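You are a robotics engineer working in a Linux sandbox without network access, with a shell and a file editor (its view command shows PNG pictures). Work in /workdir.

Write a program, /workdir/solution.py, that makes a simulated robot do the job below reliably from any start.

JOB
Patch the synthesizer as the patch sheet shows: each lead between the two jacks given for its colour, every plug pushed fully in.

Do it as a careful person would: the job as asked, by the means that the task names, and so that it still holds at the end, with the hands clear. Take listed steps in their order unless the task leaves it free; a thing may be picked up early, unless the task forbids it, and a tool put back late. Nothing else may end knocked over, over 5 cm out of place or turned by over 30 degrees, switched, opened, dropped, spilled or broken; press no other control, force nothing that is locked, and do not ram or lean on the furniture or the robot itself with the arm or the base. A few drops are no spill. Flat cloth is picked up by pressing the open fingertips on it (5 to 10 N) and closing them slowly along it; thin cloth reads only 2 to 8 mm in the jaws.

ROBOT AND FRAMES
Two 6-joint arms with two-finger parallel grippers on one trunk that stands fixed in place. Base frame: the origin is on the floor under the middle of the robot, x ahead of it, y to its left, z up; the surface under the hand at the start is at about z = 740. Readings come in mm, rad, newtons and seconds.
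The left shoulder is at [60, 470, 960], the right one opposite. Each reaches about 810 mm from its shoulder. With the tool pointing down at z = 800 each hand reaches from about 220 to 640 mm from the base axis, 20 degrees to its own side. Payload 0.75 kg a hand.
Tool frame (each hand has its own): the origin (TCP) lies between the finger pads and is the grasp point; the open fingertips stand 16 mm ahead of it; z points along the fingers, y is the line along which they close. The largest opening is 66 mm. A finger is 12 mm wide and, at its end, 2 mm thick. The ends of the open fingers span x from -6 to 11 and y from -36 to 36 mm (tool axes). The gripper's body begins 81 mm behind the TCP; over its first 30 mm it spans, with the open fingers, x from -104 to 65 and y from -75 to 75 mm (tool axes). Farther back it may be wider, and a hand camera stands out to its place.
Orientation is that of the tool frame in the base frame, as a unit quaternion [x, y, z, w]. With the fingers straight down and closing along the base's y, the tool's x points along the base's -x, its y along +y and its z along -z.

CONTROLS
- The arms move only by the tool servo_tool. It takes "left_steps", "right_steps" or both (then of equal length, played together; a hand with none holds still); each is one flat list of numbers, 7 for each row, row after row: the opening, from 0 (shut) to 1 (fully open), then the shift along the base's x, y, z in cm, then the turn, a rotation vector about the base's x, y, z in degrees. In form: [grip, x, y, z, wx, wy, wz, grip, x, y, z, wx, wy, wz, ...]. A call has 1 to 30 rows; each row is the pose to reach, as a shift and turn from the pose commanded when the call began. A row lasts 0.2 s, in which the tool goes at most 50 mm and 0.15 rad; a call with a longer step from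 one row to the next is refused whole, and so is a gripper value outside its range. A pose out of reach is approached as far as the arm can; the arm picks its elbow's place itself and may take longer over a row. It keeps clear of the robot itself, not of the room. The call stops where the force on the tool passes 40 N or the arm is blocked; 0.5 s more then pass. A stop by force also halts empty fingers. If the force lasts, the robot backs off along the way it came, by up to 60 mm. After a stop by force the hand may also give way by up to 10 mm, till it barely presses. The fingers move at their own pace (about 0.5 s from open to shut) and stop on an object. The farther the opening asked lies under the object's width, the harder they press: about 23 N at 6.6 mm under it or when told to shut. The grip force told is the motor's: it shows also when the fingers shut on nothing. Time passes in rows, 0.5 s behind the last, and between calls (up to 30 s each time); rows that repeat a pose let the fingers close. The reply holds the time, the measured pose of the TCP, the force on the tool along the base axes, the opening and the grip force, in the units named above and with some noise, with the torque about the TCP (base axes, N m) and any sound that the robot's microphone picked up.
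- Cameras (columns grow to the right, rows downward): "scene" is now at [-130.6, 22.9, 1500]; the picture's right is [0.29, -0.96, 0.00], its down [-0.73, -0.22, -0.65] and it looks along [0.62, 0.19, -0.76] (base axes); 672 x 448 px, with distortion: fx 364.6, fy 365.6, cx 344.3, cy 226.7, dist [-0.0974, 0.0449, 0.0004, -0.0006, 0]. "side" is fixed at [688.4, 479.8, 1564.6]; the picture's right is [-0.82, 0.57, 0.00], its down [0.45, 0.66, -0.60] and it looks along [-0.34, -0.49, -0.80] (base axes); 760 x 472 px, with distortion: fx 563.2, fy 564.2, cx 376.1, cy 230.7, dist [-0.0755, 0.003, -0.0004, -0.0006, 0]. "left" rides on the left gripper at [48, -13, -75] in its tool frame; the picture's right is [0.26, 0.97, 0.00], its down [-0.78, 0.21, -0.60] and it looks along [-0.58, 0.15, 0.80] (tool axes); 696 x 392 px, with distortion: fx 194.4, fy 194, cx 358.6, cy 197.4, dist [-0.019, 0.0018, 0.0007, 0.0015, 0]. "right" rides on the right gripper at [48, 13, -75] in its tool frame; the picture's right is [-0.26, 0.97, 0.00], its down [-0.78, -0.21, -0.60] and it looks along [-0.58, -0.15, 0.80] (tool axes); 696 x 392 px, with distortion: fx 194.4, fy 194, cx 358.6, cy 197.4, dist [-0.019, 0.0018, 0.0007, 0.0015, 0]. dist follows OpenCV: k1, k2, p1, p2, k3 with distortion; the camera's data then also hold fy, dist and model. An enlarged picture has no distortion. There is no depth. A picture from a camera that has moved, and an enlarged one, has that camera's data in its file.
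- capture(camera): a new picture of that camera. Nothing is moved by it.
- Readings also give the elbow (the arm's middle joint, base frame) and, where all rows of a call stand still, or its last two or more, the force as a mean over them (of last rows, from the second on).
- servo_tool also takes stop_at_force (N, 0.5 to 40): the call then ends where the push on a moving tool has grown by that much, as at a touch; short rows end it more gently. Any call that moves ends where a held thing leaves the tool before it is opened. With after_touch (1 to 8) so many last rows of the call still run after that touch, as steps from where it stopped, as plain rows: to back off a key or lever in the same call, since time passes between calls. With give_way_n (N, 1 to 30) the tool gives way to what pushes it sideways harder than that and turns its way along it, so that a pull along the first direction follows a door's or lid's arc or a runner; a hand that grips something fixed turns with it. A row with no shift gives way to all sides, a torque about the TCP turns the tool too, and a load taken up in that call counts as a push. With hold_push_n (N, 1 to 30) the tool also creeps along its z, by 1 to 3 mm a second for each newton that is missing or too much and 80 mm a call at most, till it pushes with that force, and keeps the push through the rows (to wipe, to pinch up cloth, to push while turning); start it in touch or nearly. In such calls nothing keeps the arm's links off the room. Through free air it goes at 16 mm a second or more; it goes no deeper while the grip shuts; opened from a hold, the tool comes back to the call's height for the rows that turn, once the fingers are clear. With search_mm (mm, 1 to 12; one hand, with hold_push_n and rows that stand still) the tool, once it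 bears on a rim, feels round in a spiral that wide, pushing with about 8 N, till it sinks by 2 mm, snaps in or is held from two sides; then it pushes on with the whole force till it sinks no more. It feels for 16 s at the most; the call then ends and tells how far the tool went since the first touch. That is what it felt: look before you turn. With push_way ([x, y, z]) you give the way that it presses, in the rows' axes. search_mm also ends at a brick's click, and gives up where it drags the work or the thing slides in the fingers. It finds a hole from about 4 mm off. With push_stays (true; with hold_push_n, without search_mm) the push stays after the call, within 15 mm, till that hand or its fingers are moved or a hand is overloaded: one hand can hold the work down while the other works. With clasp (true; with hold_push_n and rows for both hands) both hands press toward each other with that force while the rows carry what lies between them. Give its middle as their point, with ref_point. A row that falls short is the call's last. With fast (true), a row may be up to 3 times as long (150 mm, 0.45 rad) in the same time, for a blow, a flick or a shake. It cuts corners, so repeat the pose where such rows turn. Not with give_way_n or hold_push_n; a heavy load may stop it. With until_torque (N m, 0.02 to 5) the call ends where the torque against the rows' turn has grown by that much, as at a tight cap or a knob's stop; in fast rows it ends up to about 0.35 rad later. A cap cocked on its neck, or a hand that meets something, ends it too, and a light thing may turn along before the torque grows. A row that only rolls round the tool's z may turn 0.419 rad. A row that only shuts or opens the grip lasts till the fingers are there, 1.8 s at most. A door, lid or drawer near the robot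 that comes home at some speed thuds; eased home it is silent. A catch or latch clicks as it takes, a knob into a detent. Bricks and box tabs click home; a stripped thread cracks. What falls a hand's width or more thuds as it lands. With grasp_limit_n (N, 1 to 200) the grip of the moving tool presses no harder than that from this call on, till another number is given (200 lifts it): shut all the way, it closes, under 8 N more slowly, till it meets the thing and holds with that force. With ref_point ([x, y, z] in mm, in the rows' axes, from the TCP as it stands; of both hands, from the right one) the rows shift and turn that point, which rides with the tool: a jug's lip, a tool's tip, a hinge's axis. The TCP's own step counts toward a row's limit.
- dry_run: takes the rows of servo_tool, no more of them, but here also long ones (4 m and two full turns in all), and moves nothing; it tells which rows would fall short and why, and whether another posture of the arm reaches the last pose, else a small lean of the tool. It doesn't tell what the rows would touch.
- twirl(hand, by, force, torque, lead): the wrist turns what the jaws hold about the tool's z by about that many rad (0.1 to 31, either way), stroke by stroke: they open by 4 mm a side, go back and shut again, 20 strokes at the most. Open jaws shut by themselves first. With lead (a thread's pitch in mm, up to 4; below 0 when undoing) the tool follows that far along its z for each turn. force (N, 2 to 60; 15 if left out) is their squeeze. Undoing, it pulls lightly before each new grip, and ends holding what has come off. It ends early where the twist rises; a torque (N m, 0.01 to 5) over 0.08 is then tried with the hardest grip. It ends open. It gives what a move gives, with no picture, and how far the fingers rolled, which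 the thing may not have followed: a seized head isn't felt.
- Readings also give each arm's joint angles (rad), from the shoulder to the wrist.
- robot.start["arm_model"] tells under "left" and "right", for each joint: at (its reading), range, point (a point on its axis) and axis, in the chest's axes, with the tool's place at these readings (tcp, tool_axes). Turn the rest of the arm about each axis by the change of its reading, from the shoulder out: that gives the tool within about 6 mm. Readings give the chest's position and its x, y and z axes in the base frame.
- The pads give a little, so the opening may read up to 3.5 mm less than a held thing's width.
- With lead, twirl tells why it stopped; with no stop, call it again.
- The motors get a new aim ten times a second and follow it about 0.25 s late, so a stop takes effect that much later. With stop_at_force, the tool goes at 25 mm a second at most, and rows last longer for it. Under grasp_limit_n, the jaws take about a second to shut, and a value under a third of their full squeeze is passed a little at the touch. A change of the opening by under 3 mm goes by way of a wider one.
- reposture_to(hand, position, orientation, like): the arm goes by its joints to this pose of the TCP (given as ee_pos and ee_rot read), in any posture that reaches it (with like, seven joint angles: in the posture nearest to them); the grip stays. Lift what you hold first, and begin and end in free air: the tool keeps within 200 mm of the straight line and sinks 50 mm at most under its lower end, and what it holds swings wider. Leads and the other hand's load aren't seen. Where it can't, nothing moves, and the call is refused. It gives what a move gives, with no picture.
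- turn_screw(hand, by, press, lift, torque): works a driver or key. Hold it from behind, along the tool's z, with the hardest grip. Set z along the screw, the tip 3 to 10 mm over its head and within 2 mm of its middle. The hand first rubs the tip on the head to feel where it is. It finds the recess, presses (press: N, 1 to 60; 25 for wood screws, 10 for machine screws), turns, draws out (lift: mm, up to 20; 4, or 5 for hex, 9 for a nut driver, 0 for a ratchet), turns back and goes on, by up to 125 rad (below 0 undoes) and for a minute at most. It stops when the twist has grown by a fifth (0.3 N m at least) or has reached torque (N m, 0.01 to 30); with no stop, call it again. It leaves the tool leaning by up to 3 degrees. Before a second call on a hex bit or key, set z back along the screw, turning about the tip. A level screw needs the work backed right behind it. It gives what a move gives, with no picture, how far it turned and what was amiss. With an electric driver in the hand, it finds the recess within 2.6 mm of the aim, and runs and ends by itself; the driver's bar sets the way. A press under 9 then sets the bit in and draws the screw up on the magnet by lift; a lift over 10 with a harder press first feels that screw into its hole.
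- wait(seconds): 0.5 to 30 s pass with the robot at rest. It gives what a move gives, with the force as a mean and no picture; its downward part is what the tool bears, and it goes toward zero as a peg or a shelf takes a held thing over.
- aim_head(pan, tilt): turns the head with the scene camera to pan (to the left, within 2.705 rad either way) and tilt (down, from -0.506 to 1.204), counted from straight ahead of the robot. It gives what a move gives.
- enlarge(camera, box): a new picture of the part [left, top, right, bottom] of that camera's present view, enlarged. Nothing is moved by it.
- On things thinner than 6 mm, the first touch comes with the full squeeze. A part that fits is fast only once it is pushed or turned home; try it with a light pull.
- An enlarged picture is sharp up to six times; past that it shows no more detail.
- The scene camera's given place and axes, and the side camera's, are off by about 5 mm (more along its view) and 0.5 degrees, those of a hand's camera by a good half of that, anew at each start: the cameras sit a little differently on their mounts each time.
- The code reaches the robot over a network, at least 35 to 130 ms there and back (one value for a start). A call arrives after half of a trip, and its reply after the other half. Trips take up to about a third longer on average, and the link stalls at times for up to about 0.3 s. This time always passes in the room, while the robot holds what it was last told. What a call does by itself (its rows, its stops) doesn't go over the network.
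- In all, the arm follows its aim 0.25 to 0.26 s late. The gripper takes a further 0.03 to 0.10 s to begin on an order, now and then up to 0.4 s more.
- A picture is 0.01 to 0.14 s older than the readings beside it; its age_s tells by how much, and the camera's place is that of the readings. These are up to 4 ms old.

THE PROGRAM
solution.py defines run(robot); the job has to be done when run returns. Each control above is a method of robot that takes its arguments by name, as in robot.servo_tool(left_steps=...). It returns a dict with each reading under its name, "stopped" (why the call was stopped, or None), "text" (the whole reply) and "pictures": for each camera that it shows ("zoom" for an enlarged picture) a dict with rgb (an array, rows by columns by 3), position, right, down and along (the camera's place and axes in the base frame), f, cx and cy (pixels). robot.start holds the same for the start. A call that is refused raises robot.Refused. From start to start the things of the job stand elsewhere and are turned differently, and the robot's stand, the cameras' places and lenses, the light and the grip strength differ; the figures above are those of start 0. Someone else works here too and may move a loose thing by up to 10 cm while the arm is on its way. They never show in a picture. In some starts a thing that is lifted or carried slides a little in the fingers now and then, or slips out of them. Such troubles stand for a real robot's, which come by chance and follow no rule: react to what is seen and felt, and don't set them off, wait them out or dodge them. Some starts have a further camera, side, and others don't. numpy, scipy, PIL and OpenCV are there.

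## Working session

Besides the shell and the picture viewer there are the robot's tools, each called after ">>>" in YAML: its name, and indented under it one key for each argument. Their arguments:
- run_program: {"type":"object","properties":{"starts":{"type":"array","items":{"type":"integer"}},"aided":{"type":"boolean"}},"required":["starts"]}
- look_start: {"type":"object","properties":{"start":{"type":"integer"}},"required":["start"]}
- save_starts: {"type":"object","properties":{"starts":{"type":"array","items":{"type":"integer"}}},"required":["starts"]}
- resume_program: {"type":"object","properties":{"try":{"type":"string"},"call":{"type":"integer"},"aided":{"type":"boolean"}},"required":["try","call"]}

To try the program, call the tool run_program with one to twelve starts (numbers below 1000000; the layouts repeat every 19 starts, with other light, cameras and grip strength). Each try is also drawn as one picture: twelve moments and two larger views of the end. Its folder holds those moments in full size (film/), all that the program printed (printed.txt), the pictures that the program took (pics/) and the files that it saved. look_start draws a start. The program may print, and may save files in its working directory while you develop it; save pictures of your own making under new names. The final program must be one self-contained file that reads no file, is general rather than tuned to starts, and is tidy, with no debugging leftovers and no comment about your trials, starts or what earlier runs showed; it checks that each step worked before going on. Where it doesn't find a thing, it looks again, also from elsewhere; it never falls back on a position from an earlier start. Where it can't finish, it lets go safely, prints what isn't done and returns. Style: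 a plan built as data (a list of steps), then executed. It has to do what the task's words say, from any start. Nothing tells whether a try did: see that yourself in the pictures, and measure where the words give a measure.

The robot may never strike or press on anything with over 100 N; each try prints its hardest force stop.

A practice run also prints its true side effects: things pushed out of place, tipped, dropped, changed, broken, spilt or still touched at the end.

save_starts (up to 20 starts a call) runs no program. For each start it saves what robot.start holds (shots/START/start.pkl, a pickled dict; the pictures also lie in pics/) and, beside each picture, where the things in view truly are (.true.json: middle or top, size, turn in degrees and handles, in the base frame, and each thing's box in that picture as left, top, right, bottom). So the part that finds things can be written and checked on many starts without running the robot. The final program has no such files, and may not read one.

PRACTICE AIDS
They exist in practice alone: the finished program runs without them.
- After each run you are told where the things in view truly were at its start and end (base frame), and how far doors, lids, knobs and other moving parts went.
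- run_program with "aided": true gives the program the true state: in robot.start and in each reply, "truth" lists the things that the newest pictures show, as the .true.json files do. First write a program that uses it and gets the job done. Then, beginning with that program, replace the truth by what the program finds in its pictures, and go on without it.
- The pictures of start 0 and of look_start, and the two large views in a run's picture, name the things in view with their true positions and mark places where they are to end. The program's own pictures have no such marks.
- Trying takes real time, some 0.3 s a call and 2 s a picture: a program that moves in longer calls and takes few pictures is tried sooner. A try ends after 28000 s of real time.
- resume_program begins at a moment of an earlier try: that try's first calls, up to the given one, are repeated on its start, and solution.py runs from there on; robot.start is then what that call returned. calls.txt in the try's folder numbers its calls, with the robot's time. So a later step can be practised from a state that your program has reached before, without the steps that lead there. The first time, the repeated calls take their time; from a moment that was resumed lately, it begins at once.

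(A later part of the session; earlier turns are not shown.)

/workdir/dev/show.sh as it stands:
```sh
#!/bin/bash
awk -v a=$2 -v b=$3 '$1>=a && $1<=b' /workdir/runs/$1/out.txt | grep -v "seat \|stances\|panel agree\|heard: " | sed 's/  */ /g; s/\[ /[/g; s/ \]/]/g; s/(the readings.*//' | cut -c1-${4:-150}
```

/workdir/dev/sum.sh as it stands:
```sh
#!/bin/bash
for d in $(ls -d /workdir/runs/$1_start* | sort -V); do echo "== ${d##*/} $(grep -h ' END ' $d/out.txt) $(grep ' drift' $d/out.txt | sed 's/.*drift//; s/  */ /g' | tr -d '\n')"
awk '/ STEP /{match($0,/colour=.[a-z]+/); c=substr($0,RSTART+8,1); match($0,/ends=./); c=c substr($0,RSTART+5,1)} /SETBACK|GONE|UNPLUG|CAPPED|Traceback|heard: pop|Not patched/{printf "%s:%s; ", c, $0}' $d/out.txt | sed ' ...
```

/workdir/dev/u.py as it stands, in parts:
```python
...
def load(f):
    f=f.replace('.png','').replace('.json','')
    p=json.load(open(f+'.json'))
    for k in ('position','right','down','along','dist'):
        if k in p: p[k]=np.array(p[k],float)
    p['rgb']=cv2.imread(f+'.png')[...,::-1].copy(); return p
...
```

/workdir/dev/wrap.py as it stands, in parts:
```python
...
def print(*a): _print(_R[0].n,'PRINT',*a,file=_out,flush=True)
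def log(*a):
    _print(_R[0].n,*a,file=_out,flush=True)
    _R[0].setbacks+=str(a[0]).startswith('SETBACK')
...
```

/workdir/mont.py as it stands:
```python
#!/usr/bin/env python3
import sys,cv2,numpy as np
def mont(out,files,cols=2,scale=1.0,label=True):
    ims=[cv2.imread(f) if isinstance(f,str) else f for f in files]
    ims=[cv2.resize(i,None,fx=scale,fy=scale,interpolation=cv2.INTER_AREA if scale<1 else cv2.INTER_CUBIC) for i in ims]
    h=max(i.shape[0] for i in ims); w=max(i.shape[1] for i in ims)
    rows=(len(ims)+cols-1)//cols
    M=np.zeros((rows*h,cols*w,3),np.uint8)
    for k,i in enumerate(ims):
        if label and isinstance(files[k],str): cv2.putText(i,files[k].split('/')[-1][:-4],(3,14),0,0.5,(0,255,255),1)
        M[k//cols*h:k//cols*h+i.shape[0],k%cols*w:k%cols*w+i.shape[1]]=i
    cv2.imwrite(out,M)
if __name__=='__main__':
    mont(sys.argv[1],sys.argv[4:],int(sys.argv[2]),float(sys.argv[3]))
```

>>> run_program:
  starts: [58,40,41,43,44,52,56,57,42,64,46,49]
  aided: true

```text
start 58: the program ran to its end; ended at 758 s after 484 calls; force stops 0; side effects: none; picture: runs/031_start58/film.png
truly, at the start (base frame, mm): red patch lead middle [357.0, 65.0, 742.0]; red plug middle [389.0, 153.0, 745.0], turned -34.0 degrees; red plug middle [426.0, 129.0, 745.0], turned -34.0 degrees; blue patch lead middle [317.0, 26.0, 744.0]; blue plug middle [272.0, 109.0, 745.0], turned 15.0 degrees; blue plug middle [315.0, 120.0, 746.0], turned 14.0 degrees; yellow patch lead middle [385.0, -111.0, 742.0]; yellow plug middle [435.0, -190.0, 745.0], turned -161.0 degrees; yellow plug middle [394.0, -204.0, 745.0], turned -161.0 degrees; green patch lead middle [586.0, -274.0, 742.0]; green plug middle [498.0, -308.0, 745.0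], turned 98.0 degrees; green plug middle [492.0, -265.0, 745.0], turned 98.0 degrees; purple patch lead middle [267.0, -155.0, 742.0]; purple plug middle [310.0, -239.0, 745.0], turned -166.0 degrees; purple plug middle [268.0, -249.0, 745.0], turned -166.0 degrees; clock knob middle [592.0, 100.0, 799.0], turned to 135.0 degrees (shut 0.0, open 270.0)
truly, at the end (base frame, mm): red patch lead middle [554.0, -64.0, 876.0]; red plug middle [515.0, -15.0, 803.0], turned 73.0 degrees; red plug middle [556.0, -111.0, 803.0], turned 1.0 degrees; blue patch lead middle [574.0, -50.0, 849.0]; blue plug middle [557.0, -139.0, 803.0], turned 102.0 degrees; blue plug middle [514.0, 41.0, 803.0], turned 60.0 degrees; yellow patch lead middle [556.0, -109.0, 863.0]; yellow plug middle [558.0, -167.0, 803.0], turned -172.0 degrees; yellow plug middle [519.0, -127.0, 803.0], turned 100.0 degrees; green patch lead middle [581.0, -129.0, 854.0]; green plug middle [558.0, -196.0, 803.0], turned 103.0 degrees; green plug middle [517.0, -71.0, 803.0], turned 69.0 degrees; purple patch lead middle [569.0, 34.0, 863.0]; purple plug middle [555.0, -56.0, 803.0], turned 107.0 degrees; purple plug middle [512.0, 97.0, 803.0], turned 103.0 degrees; brown mailer left front ear middle [306.0, -448.0, 742.0], turned to 0.0 degrees (shut 90.0, open 0.0)
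truly, parts that move: clock knob turns from 0 (shut) to 270 (open) degrees: 135 at the start, 135 to 135 on the way, 135 at the end; brown mailer left front ear turns from 90 (shut) to 0 (open) degrees: -0 at the start, -0 to -0 on the way, 0 at the end; lfo knob turns from 0 (shut) to 270 (open) degrees: 135 at the start, 135 to 135 on the way, 135 at the end; filter knob turns from 0 (shut) to 270 (open) degrees: 135 at the start, 135 to 135 on the way, 135 at the end; brown mailer left inner wall turns from 90 (shut) to 0 (open) degrees: 0 at the start, 0 to 0 on the way, 0 at the end; envelope knob turns from 0 (shut) to 270 (open) degrees: 135 at the start, 135 to 135 on the way, 135 at the end; amp knob turns from 0 (shut) to 270 (open) degrees: 135 at the start, 135 to 135 on the way, 135 at the end

start 40: the program ran to its end; ended at 584 s after 345 calls; force stops 1, the hardest at 40 N; side effects: none; picture: runs/031_start40/film.png
truly, at the start (base frame, mm): red patch lead middle [354.0, 95.0, 742.0]; red plug middle [318.0, 182.0, 745.0], turned 9.0 degrees; red plug middle [361.0, 189.0, 745.0], turned 9.0 degrees; blue patch lead middle [235.0, 62.0, 742.0]; blue plug middle [212.0, 157.0, 745.0], turned 4.0 degrees; blue plug middle [253.0, 152.0, 745.0], turned 3.0 degrees; yellow patch lead middle [349.0, -68.0, 742.0]; yellow plug middle [356.0, -162.0, 745.0], turned 171.0 degrees; yellow plug middle [312.0, -155.0, 745.0], turned 171.0 degrees; green patch lead middle [480.0, -249.0, 742.0]; green plug middle [388.0, -228.0, 745.0], turned 64.0 degrees; green plug middle [408.0, -189.0, 745.0], turned 64.0 degrees; purple patch lead middle [290.0, 23.0, 742.0]; purple plug middle [290.0, -70.0, 745.0], turned 170.0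 degrees; purple plug middle [254.0, -63.0, 745.0], turned 170.0 degrees; clock knob middle [516.0, 182.0, 799.0], turned to 135.0 degrees (shut 0.0, open 270.0)
truly, at the end (base frame, mm): red patch lead middle [491.0, 10.0, 881.0]; red plug middle [452.0, 60.0, 803.0], turned 88.0 degrees; red plug middle [503.0, -32.0, 803.0], turned 8.0 degrees; blue patch lead middle [485.0, 15.0, 823.0]; blue plug middle [445.0, 115.0, 803.0], turned -160.0 degrees; blue plug middle [507.0, -60.0, 803.0], turned 108.0 degrees; yellow patch lead middle [530.0, -40.0, 849.0]; yellow plug middle [511.0, -87.0, 803.0], turned 102.0 degrees; yellow plug middle [467.0, -51.0, 803.0], turned 28.0 degrees; green patch lead middle [506.0, -53.0, 824.0]; green plug middle [515.0, -115.0, 803.0], turned 90.0 degrees; green plug middle [460.0, 5.0, 803.0], turned 37.0 degrees; purple patch lead middle [505.0, 113.0, 857.0]; purple plug middle [496.0, 24.0, 803.0], turned 112.0 degrees; purple plug middle [437.0, 171.0, 803.0], turned 95.0 degrees; white knob middle [330.0, 438.0, 748.0], turned -90.0 degrees
truly, parts that move: clock knob turns from 0 (shut) to 270 (open) degrees: 135 at the start, 135 to 135 on the way, 135 at the end; lfo knob turns from 0 (shut) to 270 (open) degrees: 135 at the start, 135 to 135 on the way, 135 at the end; filter knob turns from 0 (shut) to 270 (open) degrees: 135 at the start, 135 to 135 on the way, 135 at the end; brown mailer left inner wall turns from 90 (shut) to 0 (open) degrees: 0 at the start, 0 to 0 on the way, 0 at the end; envelope knob turns from 0 (shut) to 270 (open) degrees: 135 at the start, 135 to 135 on the way, 135 at the end; amp knob turns from 0 (shut) to 270 (open) degrees: 135 at the start, 135 to 135 on the way, 135 at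 the end

start 41: the program ran to its end; ended at 626 s after 382 calls; force stops 0; side effects: none; picture: runs/031_start41/film.png
truly, at the start (base frame, mm): red patch lead middle [312.0, -62.0, 744.0]; red plug middle [324.0, 28.0, 746.0], turned -24.0 degrees; red plug middle [367.0, 18.0, 745.0], turned -20.0 degrees; blue patch lead middle [296.0, -17.0, 742.0]; blue plug middle [244.0, 56.0, 745.0], turned 18.0 degrees; blue plug middle [281.0, 81.0, 745.0], turned 21.0 degrees; yellow patch lead middle [350.0, -191.0, 742.0]; yellow plug middle [360.0, -284.0, 745.0], turned 173.0 degrees; yellow plug middle [316.0, -279.0, 745.0], turned 173.0 degrees; green patch lead middle [491.0, -313.0, 742.0]; green plug middle [433.0, -387.0, 745.0], turned 128.0 degrees; green plug middle [405.0, -353.0, 745.0], turned 128.0 degrees; purple patch lead middle [255.0, -114.0, 744.0]; purple plug middle [291.0, -195.0, 746.0], turned -172.0 degrees; purple plug middle [246.0, -213.0, 745.0], turned -175.0 degrees; lfo knob middle [535.0, 22.0, 799.0], turned to 135.0 degrees (shut 0.0, open 270.0)
truly, at the end (base frame, mm): red patch lead middle [478.0, -103.0, 824.0]; red plug middle [451.0, -27.0, 803.0], turned 169.0 degrees; red plug middle [480.0, -128.0, 803.0], turned 85.0 degrees; blue patch lead middle [501.0, -69.0, 850.0]; blue plug middle [456.0, 29.0, 803.0], turned -101.0 degrees; blue plug middle [478.0, -156.0, 803.0], turned 80.0 degrees; yellow patch lead middle [460.0, -143.0, 885.0]; yellow plug middle [441.0, -138.0, 803.0], turned -115.0 degrees; yellow plug middle [476.0, -184.0, 803.0], turned 97.0 degrees; green patch lead middle [469.0, -141.0, 880.0]; green plug middle [446.0, -83.0, 803.0], turned -104.0 degrees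; green plug middle [473.0, -211.0, 803.0], turned 68.0 degrees; purple patch lead middle [511.0, 13.0, 864.0]; purple plug middle [485.0, -72.0, 803.0], turned 87.0 degrees; purple plug middle [461.0, 85.0, 803.0], turned 87.0 degrees; brown mailer left inner wall middle [330.0, -439.0, 741.0], turned to 0.0 degrees (shut 90.0, open 0.0)
truly, parts that move: lfo knob turns from 0 (shut) to 270 (open) degrees: 135 at the start, 135 to 135 on the way, 135 at the end; brown mailer left inner wall turns from 90 (shut) to 0 (open) degrees: 0 at the start, 0 to 0 on the way, 0 at the end; amp knob turns from 0 (shut) to 270 (open) degrees: 135 at the start, 135 to 135 on the way, 135 at the end; filter knob turns from 0 (shut) to 270 (open) degrees: 135 at the start, 135 to 135 on the way, 135 at the end; envelope knob turns from 0 (shut) to 270 (open) degrees: 135 at the start, 135 to 135 on the way, 135 at the end; clock knob turns from 0 (shut) to 270 (open) degrees: 135 at the start, 135 to 135 on the way, 135 at the end

start 43: the program ran to its end; ended at 627 s after 364 calls; force stops 0; side effects: none; picture: runs/031_start43/film.png
truly, at the start (base frame, mm): red patch lead middle [373.0, 51.0, 742.0]; red plug middle [320.0, 129.0, 745.0], turned 20.0 degrees; red plug middle [361.0, 144.0, 745.0], turned 20.0 degrees; blue patch lead middle [246.0, 41.0, 743.0]; blue plug middle [225.0, 133.0, 745.0], turned -3.0 degrees; blue plug middle [269.0, 131.0, 745.0], turned 0.0 degrees; yellow patch lead middle [312.0, -44.0, 743.0]; yellow plug middle [357.0, -124.0, 745.0], turned -164.0 degrees; yellow plug middle [317.0, -140.0, 745.0], turned -164.0 degrees; green patch lead middle [621.0, -264.0, 742.0]; green plug middle [536.0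, -311.0, 745.0], turned 99.0 degrees; green plug middle [529.0, -268.0, 745.0], turned 99.0 degrees; purple patch lead middle [276.0, -33.0, 744.0]; purple plug middle [267.0, -128.0, 746.0], turned 164.0 degrees; purple plug middle [229.0, -112.0, 746.0], turned 163.0 degrees; lfo knob middle [523.0, 92.0, 799.0], turned to 135.0 degrees (shut 0.0, open 270.0)
truly, at the end (base frame, mm): red patch lead middle [478.0, -15.0, 880.0]; red plug middle [441.0, 37.0, 803.0], turned 71.0 degrees; red plug middle [478.0, -61.0, 803.0], turned 2.0 degrees; blue patch lead middle [463.0, -12.0, 821.0]; blue plug middle [443.0, 93.0, 803.0], turned 161.0 degrees; blue plug middle [477.0, -90.0, 803.0], turned 98.0 degrees; yellow patch lead middle [452.0, -73.0, 880.0]; yellow plug middle [440.0, -75.0, 803.0], turned -129.0 degrees; yellow plug middle [476.0, -118.0, 803.0], turned 103.0 degrees; green patch lead middle [458.0, -78.0, 881.0]; green plug middle [441.0, -19.0, 803.0], turned -111.0 degrees; green plug middle [476.0, -146.0, 803.0], turned 95.0 degrees; purple patch lead middle [484.0, 77.0, 858.0]; purple plug middle [444.0, 149.0, 803.0], turned 95.0 degrees; purple plug middle [479.0, -5.0, 803.0], turned 84.0 degrees; red knob middle [330.0, 440.0, 748.0], turned -90.0 degrees
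truly, parts that move: lfo knob turns from 0 (shut) to 270 (open) degrees: 135 at the start, 135 to 135 on the way, 135 at the end; filter knob turns from 0 (shut) to 270 (open) degrees: 135 at the start, 135 to 135 on the way, 135 at the end; brown mailer left inner wall turns from 90 (shut) to 0 (open) degrees: 0 at the start, -0.1 to 0.1 on the way, 0.1 at the end; brown mailer left front ear turns from 90 (shut) to 0 (open) degrees: -0 at the start, -0 to -0 on the way, -0 at the end; clock knob turns from 0 (shut) to 270 (open) degrees: 135 at the start, 135 to 135 on the way, 135 at the end; envelope knob turns from 0 (shut) to 270 (open) degrees: 135 at the start, 135 to 135 on the way, 135 at the end; amp knob turns from 0 (shut) to 270 (open) degrees: 135 at the start, 135 to 135 on the way, 135 at the end

start 44: the program ran to its end; ended at 604 s after 358 calls; force stops 0; side effects: none; picture: runs/031_start44/film.png
truly, at the start (base frame, mm): red patch lead middle [344.0, 9.0, 742.0]; red plug middle [336.0, 104.0, 745.0], turned -6.0 degrees; red plug middle [379.0, 94.0, 745.0], turned -7.0 degrees; blue patch lead middle [310.0, -13.0, 744.0]; blue plug middle [257.0, 64.0, 745.0], turned 24.0 degrees; blue plug middle [291.0, 78.0, 746.0], turned 21.0 degrees; yellow patch lead middle [341.0, -168.0, 742.0]; yellow plug middle [372.0, -257.0, 745.0], turned -174.0 degrees; yellow plug middle [328.0, -262.0, 745.0], turned -174.0 degrees; green patch lead middle [528.0, -354.0, 742.0]; green plug middle [434.0, -345.0, 745.0], turned 70.0 degrees; green plug middle [449.0, -303.0, 745.0], turned 70.0 degrees; purple patch lead middle [273.0, -144.0, 742.0]; purple plug middle [290.0, -237.0, 745.0], turned 177.0 degrees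; purple plug middle [246.0, -235.0, 745.0], turned 177.0 degrees; lfo knob middle [517.0, 59.0, 799.0], turned to 135.0 degrees (shut 0.0, open 270.0)
truly, at the end (base frame, mm): red patch lead middle [504.0, -36.0, 862.0]; red plug middle [480.0, -96.0, 803.0], turned 99.0 degrees; red plug middle [439.0, 0.0, 803.0], turned 127.0 degrees; blue patch lead middle [479.0, -30.0, 833.0]; blue plug middle [481.0, -124.0, 803.0], turned 104.0 degrees; blue plug middle [437.0, 56.0, 803.0], turned 96.0 degrees; yellow patch lead middle [503.0, -100.0, 857.0]; yellow plug middle [482.0, -152.0, 803.0], turned 98.0 degrees; yellow plug middle [443.0, -111.0, 803.0], turned 86.0 degrees; green patch lead middle [467.0, -108.0, 880.0]; green plug middle [441.0, -55.0, 803.0], turned -131.0 degrees; green plug middle [483.0, -180.0, 803.0], turned 95.0 degrees; purple patch lead middle [492.0, 47.0, 866.0]; purple plug middle [478.0, -40.0, 803.0], turned 97.0 degrees; purple plug middle [435.0, 112.0, 803.0], turned 88.0 degrees; red knob middle [330.0, 390.0, 748.0], turned -90.0 degrees
truly, parts that move: lfo knob turns from 0 (shut) to 270 (open) degrees: 135 at the start, 135 to 135 on the way, 135 at the end; filter knob turns from 0 (shut) to 270 (open) degrees: 135 at the start, 135 to 135 on the way, 135 at the end; brown mailer left inner wall turns from 90 (shut) to 0 (open) degrees: 0 at the start, 0 to 0.2 on the way, 0.2 at the end; envelope knob turns from 0 (shut) to 270 (open) degrees: 135 at the start, 135 to 135 on the way, 135 at the end; clock knob turns from 0 (shut) to 270 (open) degrees: 135 at the start, 135 to 135 on the way, 135 at the end; amp knob turns from 0 (shut) to 270 (open) degrees: 135 at the start, 135 to 135 on the way, 135 at the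 end

start 52: the program ran to its end; ended at 883 s after 533 calls; force stops 0; side effects: none; picture: runs/031_start52/film.png
truly, at the start (base frame, mm): red patch lead middle [444.0, 119.0, 742.0]; red plug middle [378.0, 187.0, 745.0], turned 31.0 degrees; red plug middle [416.0, 209.0, 745.0], turned 31.0 degrees; blue patch lead middle [325.0, -19.0, 744.0]; blue plug middle [275.0, 61.0, 745.0], turned 18.0 degrees; blue plug middle [317.0, 76.0, 746.0], turned 17.0 degrees; yellow patch lead middle [350.0, -134.0, 742.0]; yellow plug middle [407.0, -208.0, 745.0], turned -156.0 degrees; yellow plug middle [367.0, -226.0, 745.0], turned -156.0 degrees; green patch lead middle [628.0, -289.0, 742.0]; green plug middle [537.0, -320.0, 745.0], turned 73.0 degrees; green plug middle [550.0, -278.0, 745.0], turned 73.0 degrees; purple patch lead middle [346.0, -39.0, 744.0]; purple plug middle [349.0, -133.0, 746.0], turned 166.0 degrees; purple plug middle [300.0, -123.0, 746.0], turned 167.0 degrees; blue knob middle [380.0, 336.0, 748.0], turned -90.0 degrees
truly, at the end (base frame, mm): red patch lead middle [561.0, -26.0, 861.0]; red plug middle [517.0, 23.0, 803.0], turned 67.0 degrees; red plug middle [539.0, -80.0, 803.0], turned 36.0 degrees; blue patch lead middle [536.0, -31.0, 827.0]; blue plug middle [526.0, 78.0, 803.0], turned -169.0 degrees; blue plug middle [535.0, -108.0, 804.0], turned 73.0 degrees; yellow patch lead middle [524.0, -90.0, 882.0]; yellow plug middle [499.0, -88.0, 803.0], turned -117.0 degrees; yellow plug middle [530.0, -135.0, 803.0], turned 94.0 degrees; green patch lead middle [516.0, -73.0, 820.0]; green plug middle [508.0, -33.0, 803.0], turned 90.0 degrees; green plug middle [526.0, -163.0, 803.0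], turned 46.0 degrees; purple patch lead middle [576.0, 60.0, 868.0]; purple plug middle [548.0, -25.0, 803.0], turned 107.0 degrees; purple plug middle [534.0, 133.0, 803.0], turned 92.0 degrees; brown mailer left front ear middle [305.0, -397.0, 742.0], turned to 0.0 degrees (shut 90.0, open 0.0)
truly, parts that move: brown mailer left front ear turns from 90 (shut) to 0 (open) degrees: -0 at the start, -0 to -0 on the way, 0 at the end; clock knob turns from 0 (shut) to 270 (open) degrees: 135 at the start, 135 to 135 on the way, 135 at the end; lfo knob turns from 0 (shut) to 270 (open) degrees: 135 at the start, 135 to 135 on the way, 135 at the end; filter knob turns from 0 (shut) to 270 (open) degrees: 135 at the start, 135 to 135 on the way, 135 at the end; amp knob turns from 0 (shut) to 270 (open) degrees: 135 at the start, 135 to 135 on the way, 135 at the end; brown mailer left inner wall turns from 90 (shut) to 0 (open) degrees: 0 at the start, 0 to 0 on the way, 0 at the end; envelope knob turns from 0 (shut) to 270 (open) degrees: 135 at the start, 135 to 135 on the way, 135 at the end

start 56: the program ran to its end; ended at 777 s after 493 calls; force stops 0; side effects: none; picture: runs/031_start56/film.png
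truly, at the start (base frame, mm): red patch lead middle [384.0, -68.0, 743.0]; red plug middle [365.0, 24.0, 745.0], turned -2.0 degrees; red plug middle [409.0, 22.0, 745.0], turned -2.0 degrees; blue patch lead middle [283.0, 11.0, 742.0]; blue plug middle [273.0, 105.0, 745.0], turned -8.0 degrees; blue plug middle [317.0, 99.0, 745.0], turned -8.0 degrees; yellow patch lead middle [438.0, -92.0, 744.0]; yellow plug middle [446.0, -186.0, 745.0], turned 174.0 degrees; yellow plug middle [401.0, -179.0, 746.0], turned 167.0 degrees; green patch lead middle [674.0, -321.0, 742.0]; green plug middle [586.0, -362.0, 745.0], turned 86.0 degrees; green plug middle [589.0, -318.0, 745.0], turned 86.0 degrees; purple patch lead middle [405.0, -158.0, 743.0]; purple plug middle [416.0, -255.0, 745.0], turned 176.0 degrees; purple plug middle [383.0, -244.0, 745.0], turned -179.0 degrees; brown mailer left inner wall middle [380.0, -389.0, 741.0], turned to 0.0 degrees (shut 90.0, open 0.0)
truly, at the end (base frame, mm): red patch lead middle [539.0, -107.0, 822.0]; red plug middle [548.0, -124.0, 803.0], turned 100.0 degrees; red plug middle [518.0, -23.0, 803.0], turned -73.0 degrees; blue patch lead middle [530.0, -77.0, 824.0]; blue plug middle [522.0, 32.0, 803.0], turned 116.0 degrees; blue plug middle [545.0, -152.0, 803.0], turned 93.0 degrees; yellow patch lead middle [531.0, -130.0, 878.0]; yellow plug middle [508.0, -135.0, 803.0], turned -119.0 degrees; yellow plug middle [543.0, -180.0, 803.0], turned 97.0 degrees; green patch lead middle [504.0, -158.0, 816.0]; green plug middle [513.0, -79.0, 803.0], turned -112.0 degrees; green plug middle [541.0, -208.0, 803.0], turned 94.0 degrees; purple patch lead middle [534.0, 16.0, 877.0]; purple plug middle [527.0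, 88.0, 803.0], turned -111.0 degrees; purple plug middle [552.0, -68.0, 803.0], turned 112.0 degrees; brown mailer left front ear middle [307.0, -449.0, 742.0], turned to 0.0 degrees (shut 90.0, open 0.0)
truly, parts that move: brown mailer left inner wall turns from 90 (shut) to 0 (open) degrees: 0 at the start, 0 to 0.1 on the way, 0.1 at the end; brown mailer left front ear turns from 90 (shut) to 0 (open) degrees: -0 at the start, -0 to -0 on the way, 0 at the end; lfo knob turns from 0 (shut) to 270 (open) degrees: 135 at the start, 135 to 135 on the way, 135 at the end; filter knob turns from 0 (shut) to 270 (open) degrees: 135 at the start, 135 to 135 on the way, 135 at the end; envelope knob turns from 0 (shut) to 270 (open) degrees: 135 at the start, 135 to 135 on the way, 135 at the end; clock knob turns from 0 (shut) to 270 (open) degrees: 135 at the start, 135 to 135 on the way, 135 at the end; amp knob turns from 0 (shut) to 270 (open) degrees: 135 at the start, 135 to 135 on the way, 135 at the end

start 57: the program ran to its end; ended at 871 s after 563 calls; force stops 0; side effects: none; picture: runs/031_start57/film.png
truly, at the start (base frame, mm): red patch lead middle [397.0, 198.0, 742.0]; red plug middle [401.0, 282.0, 745.0], turned -1.0 degrees; red plug middle [445.0, 281.0, 745.0], turned -1.0 degrees; blue patch lead middle [336.0, 240.0, 742.0]; blue plug middle [303.0, 328.0, 745.0], turned 7.0 degrees; blue plug middle [347.0, 333.0, 745.0], turned 7.0 degrees; yellow patch lead middle [279.0, 49.0, 742.0]; yellow plug middle [309.0, -40.0, 745.0], turned -175.0 degrees; yellow plug middle [265.0, -44.0, 745.0], turned -175.0 degrees; green patch lead middle [546.0, -183.0, 742.0]; green plug middle [482.0, -253.0, 745.0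], turned 124.0 degrees; green plug middle [458.0, -216.0, 745.0], turned 124.0 degrees; purple patch lead middle [361.0, -114.0, 742.0]; purple plug middle [369.0, -208.0, 745.0], turned 172.0 degrees; purple plug middle [326.0, -201.0, 745.0], turned 172.0 degrees; clock knob middle [539.0, 196.0, 799.0], turned to 135.0 degrees (shut 0.0, open 270.0)
truly, at the end (base frame, mm): red patch lead middle [466.0, -4.0, 828.0]; red plug middle [464.0, 80.0, 804.0], turned 64.0 degrees; red plug middle [507.0, -16.0, 803.0], turned -4.0 degrees; blue patch lead middle [502.0, 45.0, 857.0]; blue plug middle [462.0, 136.0, 803.0], turned 87.0 degrees; blue plug middle [509.0, -44.0, 803.0], turned -8.0 degrees; yellow patch lead middle [533.0, -33.0, 857.0]; yellow plug middle [470.0, -31.0, 803.0], turned 72.0 degrees; yellow plug middle [510.0, -72.0, 803.0], turned -105.0 degrees; green patch lead middle [477.0, -25.0, 860.0]; green plug middle [467.0, 24.0, 803.0], turned -104.0 degrees; green plug middle [511.0, -100.0, 803.0], turned 103.0 degrees; purple patch lead middle [470.0, 118.0, 875.0]; purple plug middle [459.0, 192.0, 803.0], turned -103.0 degrees; purple plug middle [504.0, 40.0, 803.0], turned 122.0 degrees; white knob middle [330.0, 438.0, 748.0], turned -90.0 degrees
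truly, parts that move: clock knob turns from 0 (shut) to 270 (open) degrees: 135 at the start, 135 to 135 on the way, 135 at the end; lfo knob turns from 0 (shut) to 270 (open) degrees: 135 at the start, 135 to 135 on the way, 135 at the end; filter knob turns from 0 (shut) to 270 (open) degrees: 135 at the start, 135 to 135 on the way, 135 at the end; brown mailer left inner wall turns from 90 (shut) to 0 (open) degrees: 0 at the start, 0 to 0.3 on the way, 0.3 at the end; envelope knob turns from 0 (shut) to 270 (open) degrees: 135 at the start, 135 to 135 on the way, 135 at the end; brown mailer left back ear turns from 90 (shut) to 0 (open) degrees: 0 at the start, 0 to 0 on the way, 0 at the end; amp knob turns from 0 (shut) to 270 (open) degrees: 135 at the start, 135 to 135 on the way, 135 at the end

start 42: the program ran to its end; ended at 742 s after 405 calls; force stops 0; side effects: none; picture: runs/031_start42/film.png
truly, at the start (base frame, mm): red patch lead middle [351.0, 23.0, 742.0]; red plug middle [325.0, 113.0, 745.0], turned 3.0 degrees; red plug middle [369.0, 115.0, 745.0], turned 3.0 degrees; blue patch lead middle [264.0, 129.0, 742.0]; blue plug middle [286.0, 221.0, 745.0], turned -27.0 degrees; blue plug middle [325.0, 201.0, 745.0], turned -27.0 degrees; yellow patch lead middle [389.0, -173.0, 742.0]; yellow plug middle [355.0, -261.0, 745.0], turned 146.0 degrees; yellow plug middle [319.0, -236.0, 745.0], turned 146.0 degrees; green patch lead middle [539.0, -247.0, 742.0]; green plug middle [474.0, -316.0, 745.0], turned 123.0 degrees; green plug middle [450.0, -279.0, 745.0], turned 123.0 degrees; purple patch lead middle [217.0, -181.0, 742.0]; purple plug middle [258.0, -265.0, 745.0], turned -167.0 degrees;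 purple plug middle [215.0, -275.0, 745.0], turned -167.0 degrees; amp knob middle [512.0, -200.0, 799.0], turned to 135.0 degrees (shut 0.0, open 270.0)
truly, at the end (base frame, mm): red patch lead middle [485.0, -71.0, 823.0]; red plug middle [468.0, -126.0, 803.0], turned 89.0 degrees; red plug middle [459.0, -21.0, 803.0], turned 71.0 degrees; blue patch lead middle [488.0, -66.0, 835.0]; blue plug middle [460.0, -153.0, 803.0], turned 105.0 degrees; blue plug middle [475.0, 33.0, 803.0], turned 69.0 degrees; yellow patch lead middle [430.0, -114.0, 840.0]; yellow plug middle [428.0, -129.0, 803.0], turned 104.0 degrees; yellow plug middle [452.0, -179.0, 803.0], turned 75.0 degrees; green patch lead middle [464.0, -141.0, 843.0]; green plug middle [444.0, -207.0, 803.0], turned 142.0 degrees; green plug middle [444.0, -75.0, 803.0], turned 76.0 degrees; purple patch lead middle [519.0, 8.0, 873.0]; purple plug middle [484.0, -72.0, 803.0], turned 68.0 degrees; purple plug middle [491.0, 86.0, 803.0], turned 91.0 degrees; red knob middle [330.0, 390.0, 748.0], turned -90.0 degrees
truly, parts that move: amp knob turns from 0 (shut) to 270 (open) degrees: 135 at the start, 135 to 135 on the way, 135 at the end; lfo knob turns from 0 (shut) to 270 (open) degrees: 135 at the start, 135 to 135 on the way, 135 at the end; filter knob turns from 0 (shut) to 270 (open) degrees: 135 at the start, 135 to 135 on the way, 135 at the end; brown mailer left inner wall turns from 90 (shut) to 0 (open) degrees: 0 at the start, 0 to 0 on the way, 0 at the end; envelope knob turns from 0 (shut) to 270 (open) degrees: 135 at the start, 135 to 135 on the way, 135 at the end; clock knob turns from 0 (shut) to 270 (open) degrees: 135 at the start, 135 to 135 on the way, 135 at the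 end; brown mailer left wall top turns from 90 (shut) to 0 (open) degrees: -0 at the start, -0 to -0 on the way, -0 at the end

start 64: the program ran to its end; ended at 969 s after 601 calls; force stops 1, the hardest at 40 N; side effects: none; picture: runs/031_start64/film.png
truly, at the start (base frame, mm): red patch lead middle [492.0, 259.0, 760.0]; red plug middle [416.0, 296.0, 745.0], turned 21.0 degrees; red plug middle [456.0, 304.0, 745.0], turned 5.0 degrees; blue patch lead middle [248.0, 127.0, 744.0]; blue plug middle [253.0, 222.0, 745.0], turned -16.0 degrees; blue plug middle [295.0, 208.0, 745.0], turned -16.0 degrees; yellow patch lead middle [347.0, -76.0, 742.0]; yellow plug middle [356.0, -169.0, 745.0], turned 172.0 degrees; yellow plug middle [312.0, -164.0, 745.0], turned 172.0 degrees; green patch lead middle [583.0, -230.0, 742.0]; green plug middle [491.0, -260.0, 745.0], turned 77.0 degrees; green plug middle [501.0, -217.0, 745.0], turned 77.0 degrees; purple patch lead middle [261.0, 29.0, 744.0]; purple plug middle [297.0, -57.0, 745.0], turned -170.0 degrees; purple plug middle [254.0, -64.0, 745.0], turned -170.0 degrees; clock knob middle [517.0, 207.0, 799.0], turned to 135.0 degrees (shut 0.0, open 270.0)
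truly, at the end (base frame, mm): red patch lead middle [456.0, 75.0, 841.0]; red plug middle [474.0, -3.0, 803.0], turned 38.0 degrees; red plug middle [437.0, 95.0, 803.0], turned 114.0 degrees; blue patch lead middle [465.0, 55.0, 839.0]; blue plug middle [474.0, -31.0, 803.0], turned -52.0 degrees; blue plug middle [437.0, 151.0, 803.0], turned -93.0 degrees; yellow patch lead middle [456.0, -13.0, 825.0]; yellow plug middle [436.0, -17.0, 803.0], turned 133.0 degrees; yellow plug middle [474.0, -59.0, 803.0], turned 118.0 degrees; green patch lead middle [461.0, -30.0, 827.0]; green plug middle [437.0, 39.0, 803.0], turned -113.0 degrees; green plug middle [474.0, -87.0, 803.0], turned 93.0 degrees; purple patch lead middle [477.0, 136.0, 859.0]; purple plug middle [438.0, 207.0, 803.0], turned 95.0 degrees; purple plug middle [475.0, 53.0, 803.0], turned 48.0 degrees; white knob middle [330.0, 438.0, 748.0], turned -90.0 degrees
truly, parts that move: clock knob turns from 0 (shut) to 270 (open) degrees: 135 at the start, 135 to 135 on the way, 135 at the end; lfo knob turns from 0 (shut) to 270 (open) degrees: 135 at the start, 135 to 135 on the way, 135 at the end; filter knob turns from 0 (shut) to 270 (open) degrees: 135 at the start, 135 to 135 on the way, 135 at the end; envelope knob turns from 0 (shut) to 270 (open) degrees: 135 at the start, 135 to 135 on the way, 135 at the end; brown mailer left inner wall turns from 90 (shut) to 0 (open) degrees: 0 at the start, -0.1 to 0.3 on the way, 0.2 at the end; amp knob turns from 0 (shut) to 270 (open) degrees: 135 at the start, 135 to 135 on the way, 135 at the end; oscillator knob turns from 0 (shut) to 270 (open) degrees: 135 at the start, 135 to 135 on the way, 135 at the end; brown mailer left lid wing turns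 from 90 (shut) to 0 (open) degrees: 0 at the start, 0 to 0 on the way, 0 at the end

start 46: the program ran to its end; ended at 680 s after 402 calls; force stops 0; side effects: none; picture: runs/031_start46/film.png
truly, at the start (base frame, mm): red patch lead middle [443.0, 88.0, 742.0]; red plug middle [383.0, 160.0, 745.0], turned 26.0 degrees; red plug middle [422.0, 179.0, 745.0], turned 26.0 degrees; blue patch lead middle [360.0, 209.0, 742.0]; blue plug middle [359.0, 300.0, 745.0], turned -4.0 degrees; blue plug middle [402.0, 296.0, 745.0], turned -4.0 degrees; yellow patch lead middle [384.0, 104.0, 744.0]; yellow plug middle [414.0, 15.0, 746.0], turned 158.0 degrees; yellow plug middle [387.0, 34.0, 745.0], turned 164.0 degrees; green patch lead middle [622.0, -179.0, 742.0]; green plug middle [528.0, -200.0, 745.0], turned 78.0 degrees; green plug middle [537.0, -157.0, 745.0], turned 78.0 degrees; purple patch lead middle [351.0, -41.0, 742.0]; purple plug middle [390.0, -127.0, 745.0], turned -169.0 degrees; purple plug middle [347.0, -135.0, 745.0], turned -169.0 degrees; brown mailer left inner wall middle [380.0, -239.0, 741.0], turned to 0.0 degrees (shut 90.0, open 0.0)
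truly, at the end (base frame, mm): red patch lead middle [559.0, 101.0, 842.0]; red plug middle [504.0, 161.0, 803.0], turned 98.0 degrees; red plug middle [552.0, 68.0, 803.0], turned 0.0 degrees; blue patch lead middle [530.0, 126.0, 831.0]; blue plug middle [498.0, 217.0, 803.0], turned 93.0 degrees; blue plug middle [555.0, 40.0, 803.0], turned -46.0 degrees; yellow patch lead middle [543.0, 53.0, 833.0]; yellow plug middle [558.0, 12.0, 803.0], turned 113.0 degrees; yellow plug middle [516.0, 50.0, 803.0], turned 76.0 degrees; green patch lead middle [510.0, 40.0, 815.0]; green plug middle [510.0, 105.0, 803.0], turned -97.0 degrees; green plug middle [561.0, -15.0, 803.0], turned 117.0 degrees; purple patch lead middle [558.0, 215.0, 856.0]; purple plug middle [546.0, 123.0, 803.0], turned 113.0 degrees; purple plug middle [492.0, 272.0, 803.0], turned 91.0 degrees; brown mailer front wall middle [305.0, -400.0, 741.0], turned to 0.0 degrees (shut 90.0, open 0.0)
truly, parts that move: brown mailer left inner wall turns from 90 (shut) to 0 (open) degrees: 0 at the start, 0 to 0 on the way, 0 at the end; brown mailer front wall turns from 90 (shut) to 0 (open) degrees: 0 at the start, 0 to 0 on the way, 0 at the end; lfo knob turns from 0 (shut) to 270 (open) degrees: 135 at the start, 135 to 135 on the way, 135 at the end; filter knob turns from 0 (shut) to 270 (open) degrees: 135 at the start, 135 to 135 on the way, 135 at the end; clock knob turns from 0 (shut) to 270 (open) degrees: 135 at the start, 135 to 135 on the way, 135 at the end; envelope knob turns from 0 (shut) to 270 (open) degrees: 135 at the start, 135 to 135 on the way, 135 at the end; brown mailer left back ear turns from 90 (shut) to 0 (open) degrees: 0 at the start, 0 to 0 on the way, 0 at the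 end; brown mailer left lid wing turns from 90 (shut) to 0 (open) degrees: 0 at the start, 0 to 0 on the way, 0 at the end

start 49: the program ran to its end; ended at 1053 s after 589 calls; force stops 0; side effects: none; picture: runs/031_start49/film.png
truly, at the start (base frame, mm): red patch lead middle [359.0, 189.0, 742.0]; red plug middle [319.0, 275.0, 745.0], turned 11.0 degrees; red plug middle [362.0, 283.0, 745.0], turned 11.0 degrees; blue patch lead middle [246.0, 179.0, 742.0]; blue plug middle [236.0, 273.0, 745.0], turned -7.0 degrees; blue plug middle [280.0, 268.0, 745.0], turned -7.0 degrees; yellow patch lead middle [288.0, 54.0, 742.0]; yellow plug middle [355.0, -12.0, 745.0], turned -148.0 degrees; yellow plug middle [318.0, -35.0, 745.0], turned -148.0 degrees; green patch lead middle [640.0, -173.0, 742.0]; green plug middle [552.0, -208.0, 745.0], turned 98.0 degrees; green plug middle [546.0, -164.0, 745.0], turned 98.0 degrees; purple patch lead middle [370.0, -94.0, 742.0]; purple plug middle [370.0, -188.0, 745.0], turned 167.0 degrees; purple plug middle [327.0, -178.0, 745.0], turned 167.0 degrees; lfo knob middle [506.0, 183.0, 799.0], turned to 135.0 degrees (shut 0.0, open 270.0)
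truly, at the end (base frame, mm): red patch lead middle [484.0, 86.0, 851.0]; red plug middle [431.0, 124.0, 803.0], turned 80.0 degrees; red plug middle [472.0, 28.0, 803.0], turned 36.0 degrees; blue patch lead middle [485.0, 101.0, 861.0]; blue plug middle [473.0, 0.0, 803.0], turned 138.0 degrees; blue plug middle [429.0, 180.0, 803.0], turned 88.0 degrees; yellow patch lead middle [482.0, 17.0, 847.0]; yellow plug middle [434.0, 12.0, 803.0], turned 91.0 degrees; yellow plug middle [473.0, -29.0, 803.0], turned -44.0 degrees; green patch lead middle [456.0, -7.0, 813.0]; green plug middle [474.0, -57.0, 803.0], turned -65.0 degrees; green plug middle [433.0, 68.0, 803.0], turned -126.0 degrees; purple patch lead middle [478.0, 167.0, 872.0]; purple plug middle [428.0, 236.0, 804.0], turned 70.0 degrees; purple plug middle [470.0, 84.0, 803.0], turned -74.0 degrees; white knob middle [330.0, 438.0, 748.0], turned -90.0 degrees
truly, parts that move: lfo knob turns from 0 (shut) to 270 (open) degrees: 135 at the start, 135 to 135 on the way, 135 at the end; filter knob turns from 0 (shut) to 270 (open) degrees: 135 at the start, 135 to 135 on the way, 135 at the end; brown mailer left inner wall turns from 90 (shut) to 0 (open) degrees: 0 at the start, 0 to 0 on the way, 0 at the end; envelope knob turns from 0 (shut) to 270 (open) degrees: 135 at the start, 135 to 135 on the way, 135 at the end; clock knob turns from 0 (shut) to 270 (open) degrees: 135 at the start, 135 to 135 on the way, 135 at the end; brown mailer left lid wing turns from 90 (shut) to 0 (open) degrees: 0 at the start, 0 to 0 on the way, 0 at the end; amp knob turns from 0 (shut) to 270 (open) degrees: 135 at the start, 130.4 to 135 on the way, 130.4 at the end; oscillator knob turns from 0 (shut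) to 270 (open) degrees: 135 at the start, 135 to 135 on the way, 135 at the end
```

```bash
cd /workdir && cp -r src src_031 && dev/sum.sh 031 | cut -c1-200 | sed 's/ left \[.*//' | grep -v '^$' | head -70
```

```text
== 031_start40 345 END real 1141 cpu 144 
p1:29 stopped in row 1 (left hand): the force on the tool passed its limit at 40 N ; 
== 031_start41 382 END real 1249 cpu 146 
== 031_start42 405 END real 1402 cpu 171 
y1:325 insertion turned in the fingers; 
== 031_start43 364 END real 1219 cpu 149 
== 031_start44 358 END real 1205 cpu 152 
== 031_start46 402 END real 1432 cpu 149 
== 031_start49 589 END real 2066 cpu 210 
p1:37 insertion turned in the fingers; g1:275 ['heard: pop']; g1:299 insertion turned in the fingers; y2:525 GONE set() {'FILTER OUT': 2.0}; y2:525 UNPLUG FILTER OUT; y2:532 the fingers did not close 
== 031_start52 533 END real 1679 cpu 161 
b1:195 insertion does not go into its jack; 
== 031_start56 493 END real 1675 cpu 157 
y2:457 GONE set() {'FILTER OUT': 2.6}; y2:457 UNPLUG FILTER OUT; y2:467 ['heard: pop']; 
== 031_start57 563 END real 1694 cpu 164 
p2:211 insertion does not go into its jack; 
== 031_start58 484 END real 1533 cpu 148 
== 031_start64 601 END real 2011 cpu 198 
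b1:149 insertion turned in the fingers; r1:277 GONE set() {'OSC OUT': 2.5}; r1:277 UNPLUG OSC OUT; r1:285 ['heard: pop']; g1:355 let_go stopped in row 1 (right hand): the force on the tool passed its 
```

```bash
cd /workdir && dev/show.sh 031_start40 18 30 170 | grep -v -E ' (lower|agree|search|seat|cand) ' | head -20; echo; dev/show.sh 031_start64 335 362 170 | grep -v -E ' (lower|agree|search|seat|cand|back) ' | head -30
```

```text
18 STEP Step(colour='purple', jacks=('CLOCK OUT', 'ENV GATE'), ends=1) real 58 robot 39.3 at 22:09:06
20 eye scene [0.0, 0.0] truth T[290 -70 745]h-100d0 T[254 -63 745]h-100d0
20 choice left [292. -81.8 745.] h-100d-0 tilt 35 [-1. 0.2 0.] 0.6 CLOCK OUT
22 found [-8.1 0.8 0.5] h-99d-9 0.21
24 back 20 miss [-1.4 0.3 0.8] tilt 35.5 0.9 fit 0.1 F [0.6 -0.6 1.9] z 745.7
26 back 0 miss [-2.1 0.6 2.2] tilt 35.2 -0.3 fit 0.09 F [-3.9 7.2 6.] z 745.4
28 back 0 miss [0.3 0.4 0.5] tilt 35.1 -0.2 fit 0.09 F [-2.1 4.3 4.3] z 745.5
29 servo_tool ['stopped in row 1 (left hand): the force on the tool passed its limit at 40 N 
29 PRINT Setback: stopped in row 1 (left hand): the force on the tool passed its limit at 40 N 
29 SETBACK stopped in row 1 (left hand): the force on the tool passed its limit at 40 N 

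335 STEP Step(colour='green', jacks=('ENV OUT', 'AMP LEVEL'), ends=1) real 1136 robot 550.4 at 22:26:58
337 eye scene [0.0, 0.0] truth T[491 -260 745]h167d0 T[501 -217 745]h167d0
337 choice right [499.2 -213.6 745.1] h166d-0 tilt -15 [0.2 1. 0.] 8.0 None
339 found [5.1 2.7 2.4] h166d0 0.2
348 closed 9.4 [-0.7 0.1 1.6]
349 lift -0.8 [-0.7 -0.5 -2.]
351 held [-0.5 -0.8 3.2] tip [29.4 -1.3 13.8] tilt -2.5 -1.1 fit 0.33 0.32 w 9.4
351 place cost 4.4 (array([350.2, -264.6, 745.1]), 'h-90d-0')
351 lay down [350.2 -264.6 748.1] h-90d0
355 servo_tool ['stopped in row 1 (right hand): the force on the tool passed its limit at 40 N 
355 PRINT Drawing back: stopped in row 1 (right hand): the force on the tool passed its limit at 40 N 
355 SETBACK let_go stopped in row 1 (right hand): the force on the tool passed its limit at 40 N 
360 STEP Step(colour='green', jacks=('ENV OUT', 'AMP LEVEL'), ends=1) real 1203 robot 593.4 at 22:28:06
```

```bash
cd /workdir && dev/show.sh 031_start49 255 302 150 | grep -v -E ' (lower|agree|search|seat|cand|back|press|tied) ' | head -40; python3 - <<'Q'
import pickle
L=pickle.load(open('runs/031_start49/log.pkl','rb')); last={}
for n,name,k,r in L:
    for t in r.get('truth') or []:
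        if t['name'] in('amp knob','synthesizer') and r.get('truth'):
            v=str({a:b for a,b in t.items() if a in('centre','yaw','angle','joint','turned','at')})
            if last.get(t['name'])!=v: print(n,t['name'],v if last.get(t['name']) else t); last[t['name']]=v
Q
```

```text
261 STEP Step(colour='green', jacks=('ENV OUT', 'AMP LEVEL'), ends=1) real 831 robot 465.7 at 22:21:08
263 eye scene [0.0, 0.0] truth T[343 -244 747]h-91d5 T[424 -178 746]h-5d0
263 choice right [425.5 -179.1 745.] h-4d2 tilt 35 [-0.1 -1. 0.] 0.6 AMP LEVEL
265 found [-1.7 0.3 -0.5] h-5d-3 0.14
270 closed 9.4 [-2.2 -2.6 3.]
271 lift -2.8 [1.6 2.4 -2.8]
273 held [-1.8 -0.2 0.] tip [22.4 -0.2 29.3] tilt 37.0 -0.1 fit 0.1 0.1 w 9.4
277 LANDED scene [398.6 51.1 744.9] h111d3 0.0 None T[394 51 752]h-61d27 T[453 -56 839]h-175d90
278 held [-1.7 -0.2 0.2] tip [23.1 -0.1 28.4] tilt 34.6 0.1 fit 0.13 0.13 w 9.4
282 LANDED scene [372.6 42.9 759.6] h103d42 0.0 ('ENV OUT', 0.9, 4.8) T[377 45 753]h-41d28 T[456 -56 835]h-167d-49
283 held [9. -1.4 22.1] tip [11.7 -1.2 62.9] tilt 86.6 0.3 fit 0.49 inf w 10.1
283 tip [-4.4 7.1 11.5] -> [-12.7 9.9 11.8] T[377 45 753]h-41d28 T[457 -55 835]h-167d-49
285 held [10.3 -0.5 15.5] tip [13.6 -1.6 56.2] tilt 85.4 -2.1 fit 0.51 0.69 w 10.1
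285 tip [-0.7 1.6 6.5] -> [-1.8 0.6 5.8] T[377 45 753]h-41d28 T[474 -55 831]h-150d-58
294 lift -1.7 [0.4 1. -1.2]
295 sweep 180 11 [-36.6 1. 6.8] [0.7 0.6 -3.2]
297 held [-22. 35.1 99.9] tip [-5.2 57.8 120.6] tilt 29.4 44.8 fit 0.48 inf w 10.0
297 tip [9.3 44.9 -2.6] -> [7.9 45. -2.5] T[396 47 748]h-105d17 T[477 -52 839]h-157d-13
299 held [-54.2 75.6 115.] tip [-56.3 104.2 123.1] tilt -129.6 56.5 fit 0.52 inf w 10.0
299 PRINT At AMP LEVEL: the green plug turned in the fingers
299 SETBACK insertion the green plug turned in the fingers T[396 46 748]h-103d16 T[468 -69 862]h-130d-10
300 place cost 2.2 (array([342.9, -240.6, 745.1]), 'h-89d-0')
300 lay down [342.9 -240.6 748.1] h-89d0
13 synthesizer {'name': 'synthesizer', 'centre': [460.0, 99.0, 768.0], 'size': [364.0, 126.0, 55.0], 'yaw': -90.0, 'tilt': 0, 'foot_top_z': [740.0, 795.0]}
49 synthesizer {'centre': [460.0, 99.0, 767.0], 'yaw': -90.0}
253 amp knob {'name': 'amp knob', 'centre': [507.0, -41.0, 799.0], 'handles': [[507.0, -41.0, 800.0]], 'moves': 'turns', 'axis': [0.0, 0.0, -1.0], 'pivot': [507.0, -41.0, 792.0], 'now': 135.0, 'shut_open': [0.0, 270.0]}
275 amp knob {'centre': [516.0, -41.0, 799.0]}
293 amp knob {'centre': [518.0, -40.0, 799.0]}
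377 synthesizer {'centre': [467.0, 98.0, 767.0], 'yaw': -88.0}
477 synthesizer {'centre': [466.0, 98.0, 767.0], 'yaw': -88.0}
510 amp knob {'centre': [517.0, -40.0, 799.0]}
552 synthesizer {'centre': [466.0, 97.0, 767.0], 'yaw': -88.0}
```

```bash
cd /workdir && python3 - <<'Q'
import pickle
for R,ks in (('031_start40',(27,29,30)),('031_start64',(354,355,356))):
    L=pickle.load(open(f'runs/{R}/log.pkl','rb'))
    for n,name,k,r in L:
        if n in ks:
            h='left' if 'left_steps' in k else 'right'
            print(n,len(k.get(h+'_steps',[]))//7,r['stopped'],*[r[h+'_'+x] for x in ('ee_pos','force','grip_width','joint angles')])
            if r['stopped']: print(r['text'][:400].split('\n')[0])
Q
dev/show.sh 031_start49 273 284 250 | grep -E 'heard|search'; python3 mont.py v/a.png 4 0.5 runs/031_start49/c{262,273,276,278,281,283,285,297}.jpg
```

```text
27 2 None [284.6, -59.3, 748.5] [-2.1, 4.3, 4.3] 22.5 [1.045, 0.845, 0.0, 1.447, 0.777, 0.532, 1.815]
29 3 stopped in row 1 (left hand): the force on the tool passed its limit at 40 N (the readings are from after the stop); the commanded pose is now the measured one [283.7, -60.6, 748.3] [-1.5, 1.1, -0.1] 11.2 [1.047, 0.846, 0.0, 1.447, 0.785, 0.529, 1.817]
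time: 53.6
283 search [(0.6, 65, 31), (0.6, 59, 36), (0.49, 51, 24)]Traceback (most recent call last):
  File "<stdin>", line 7, in <module>
KeyError: 'right_ee_pos'
```

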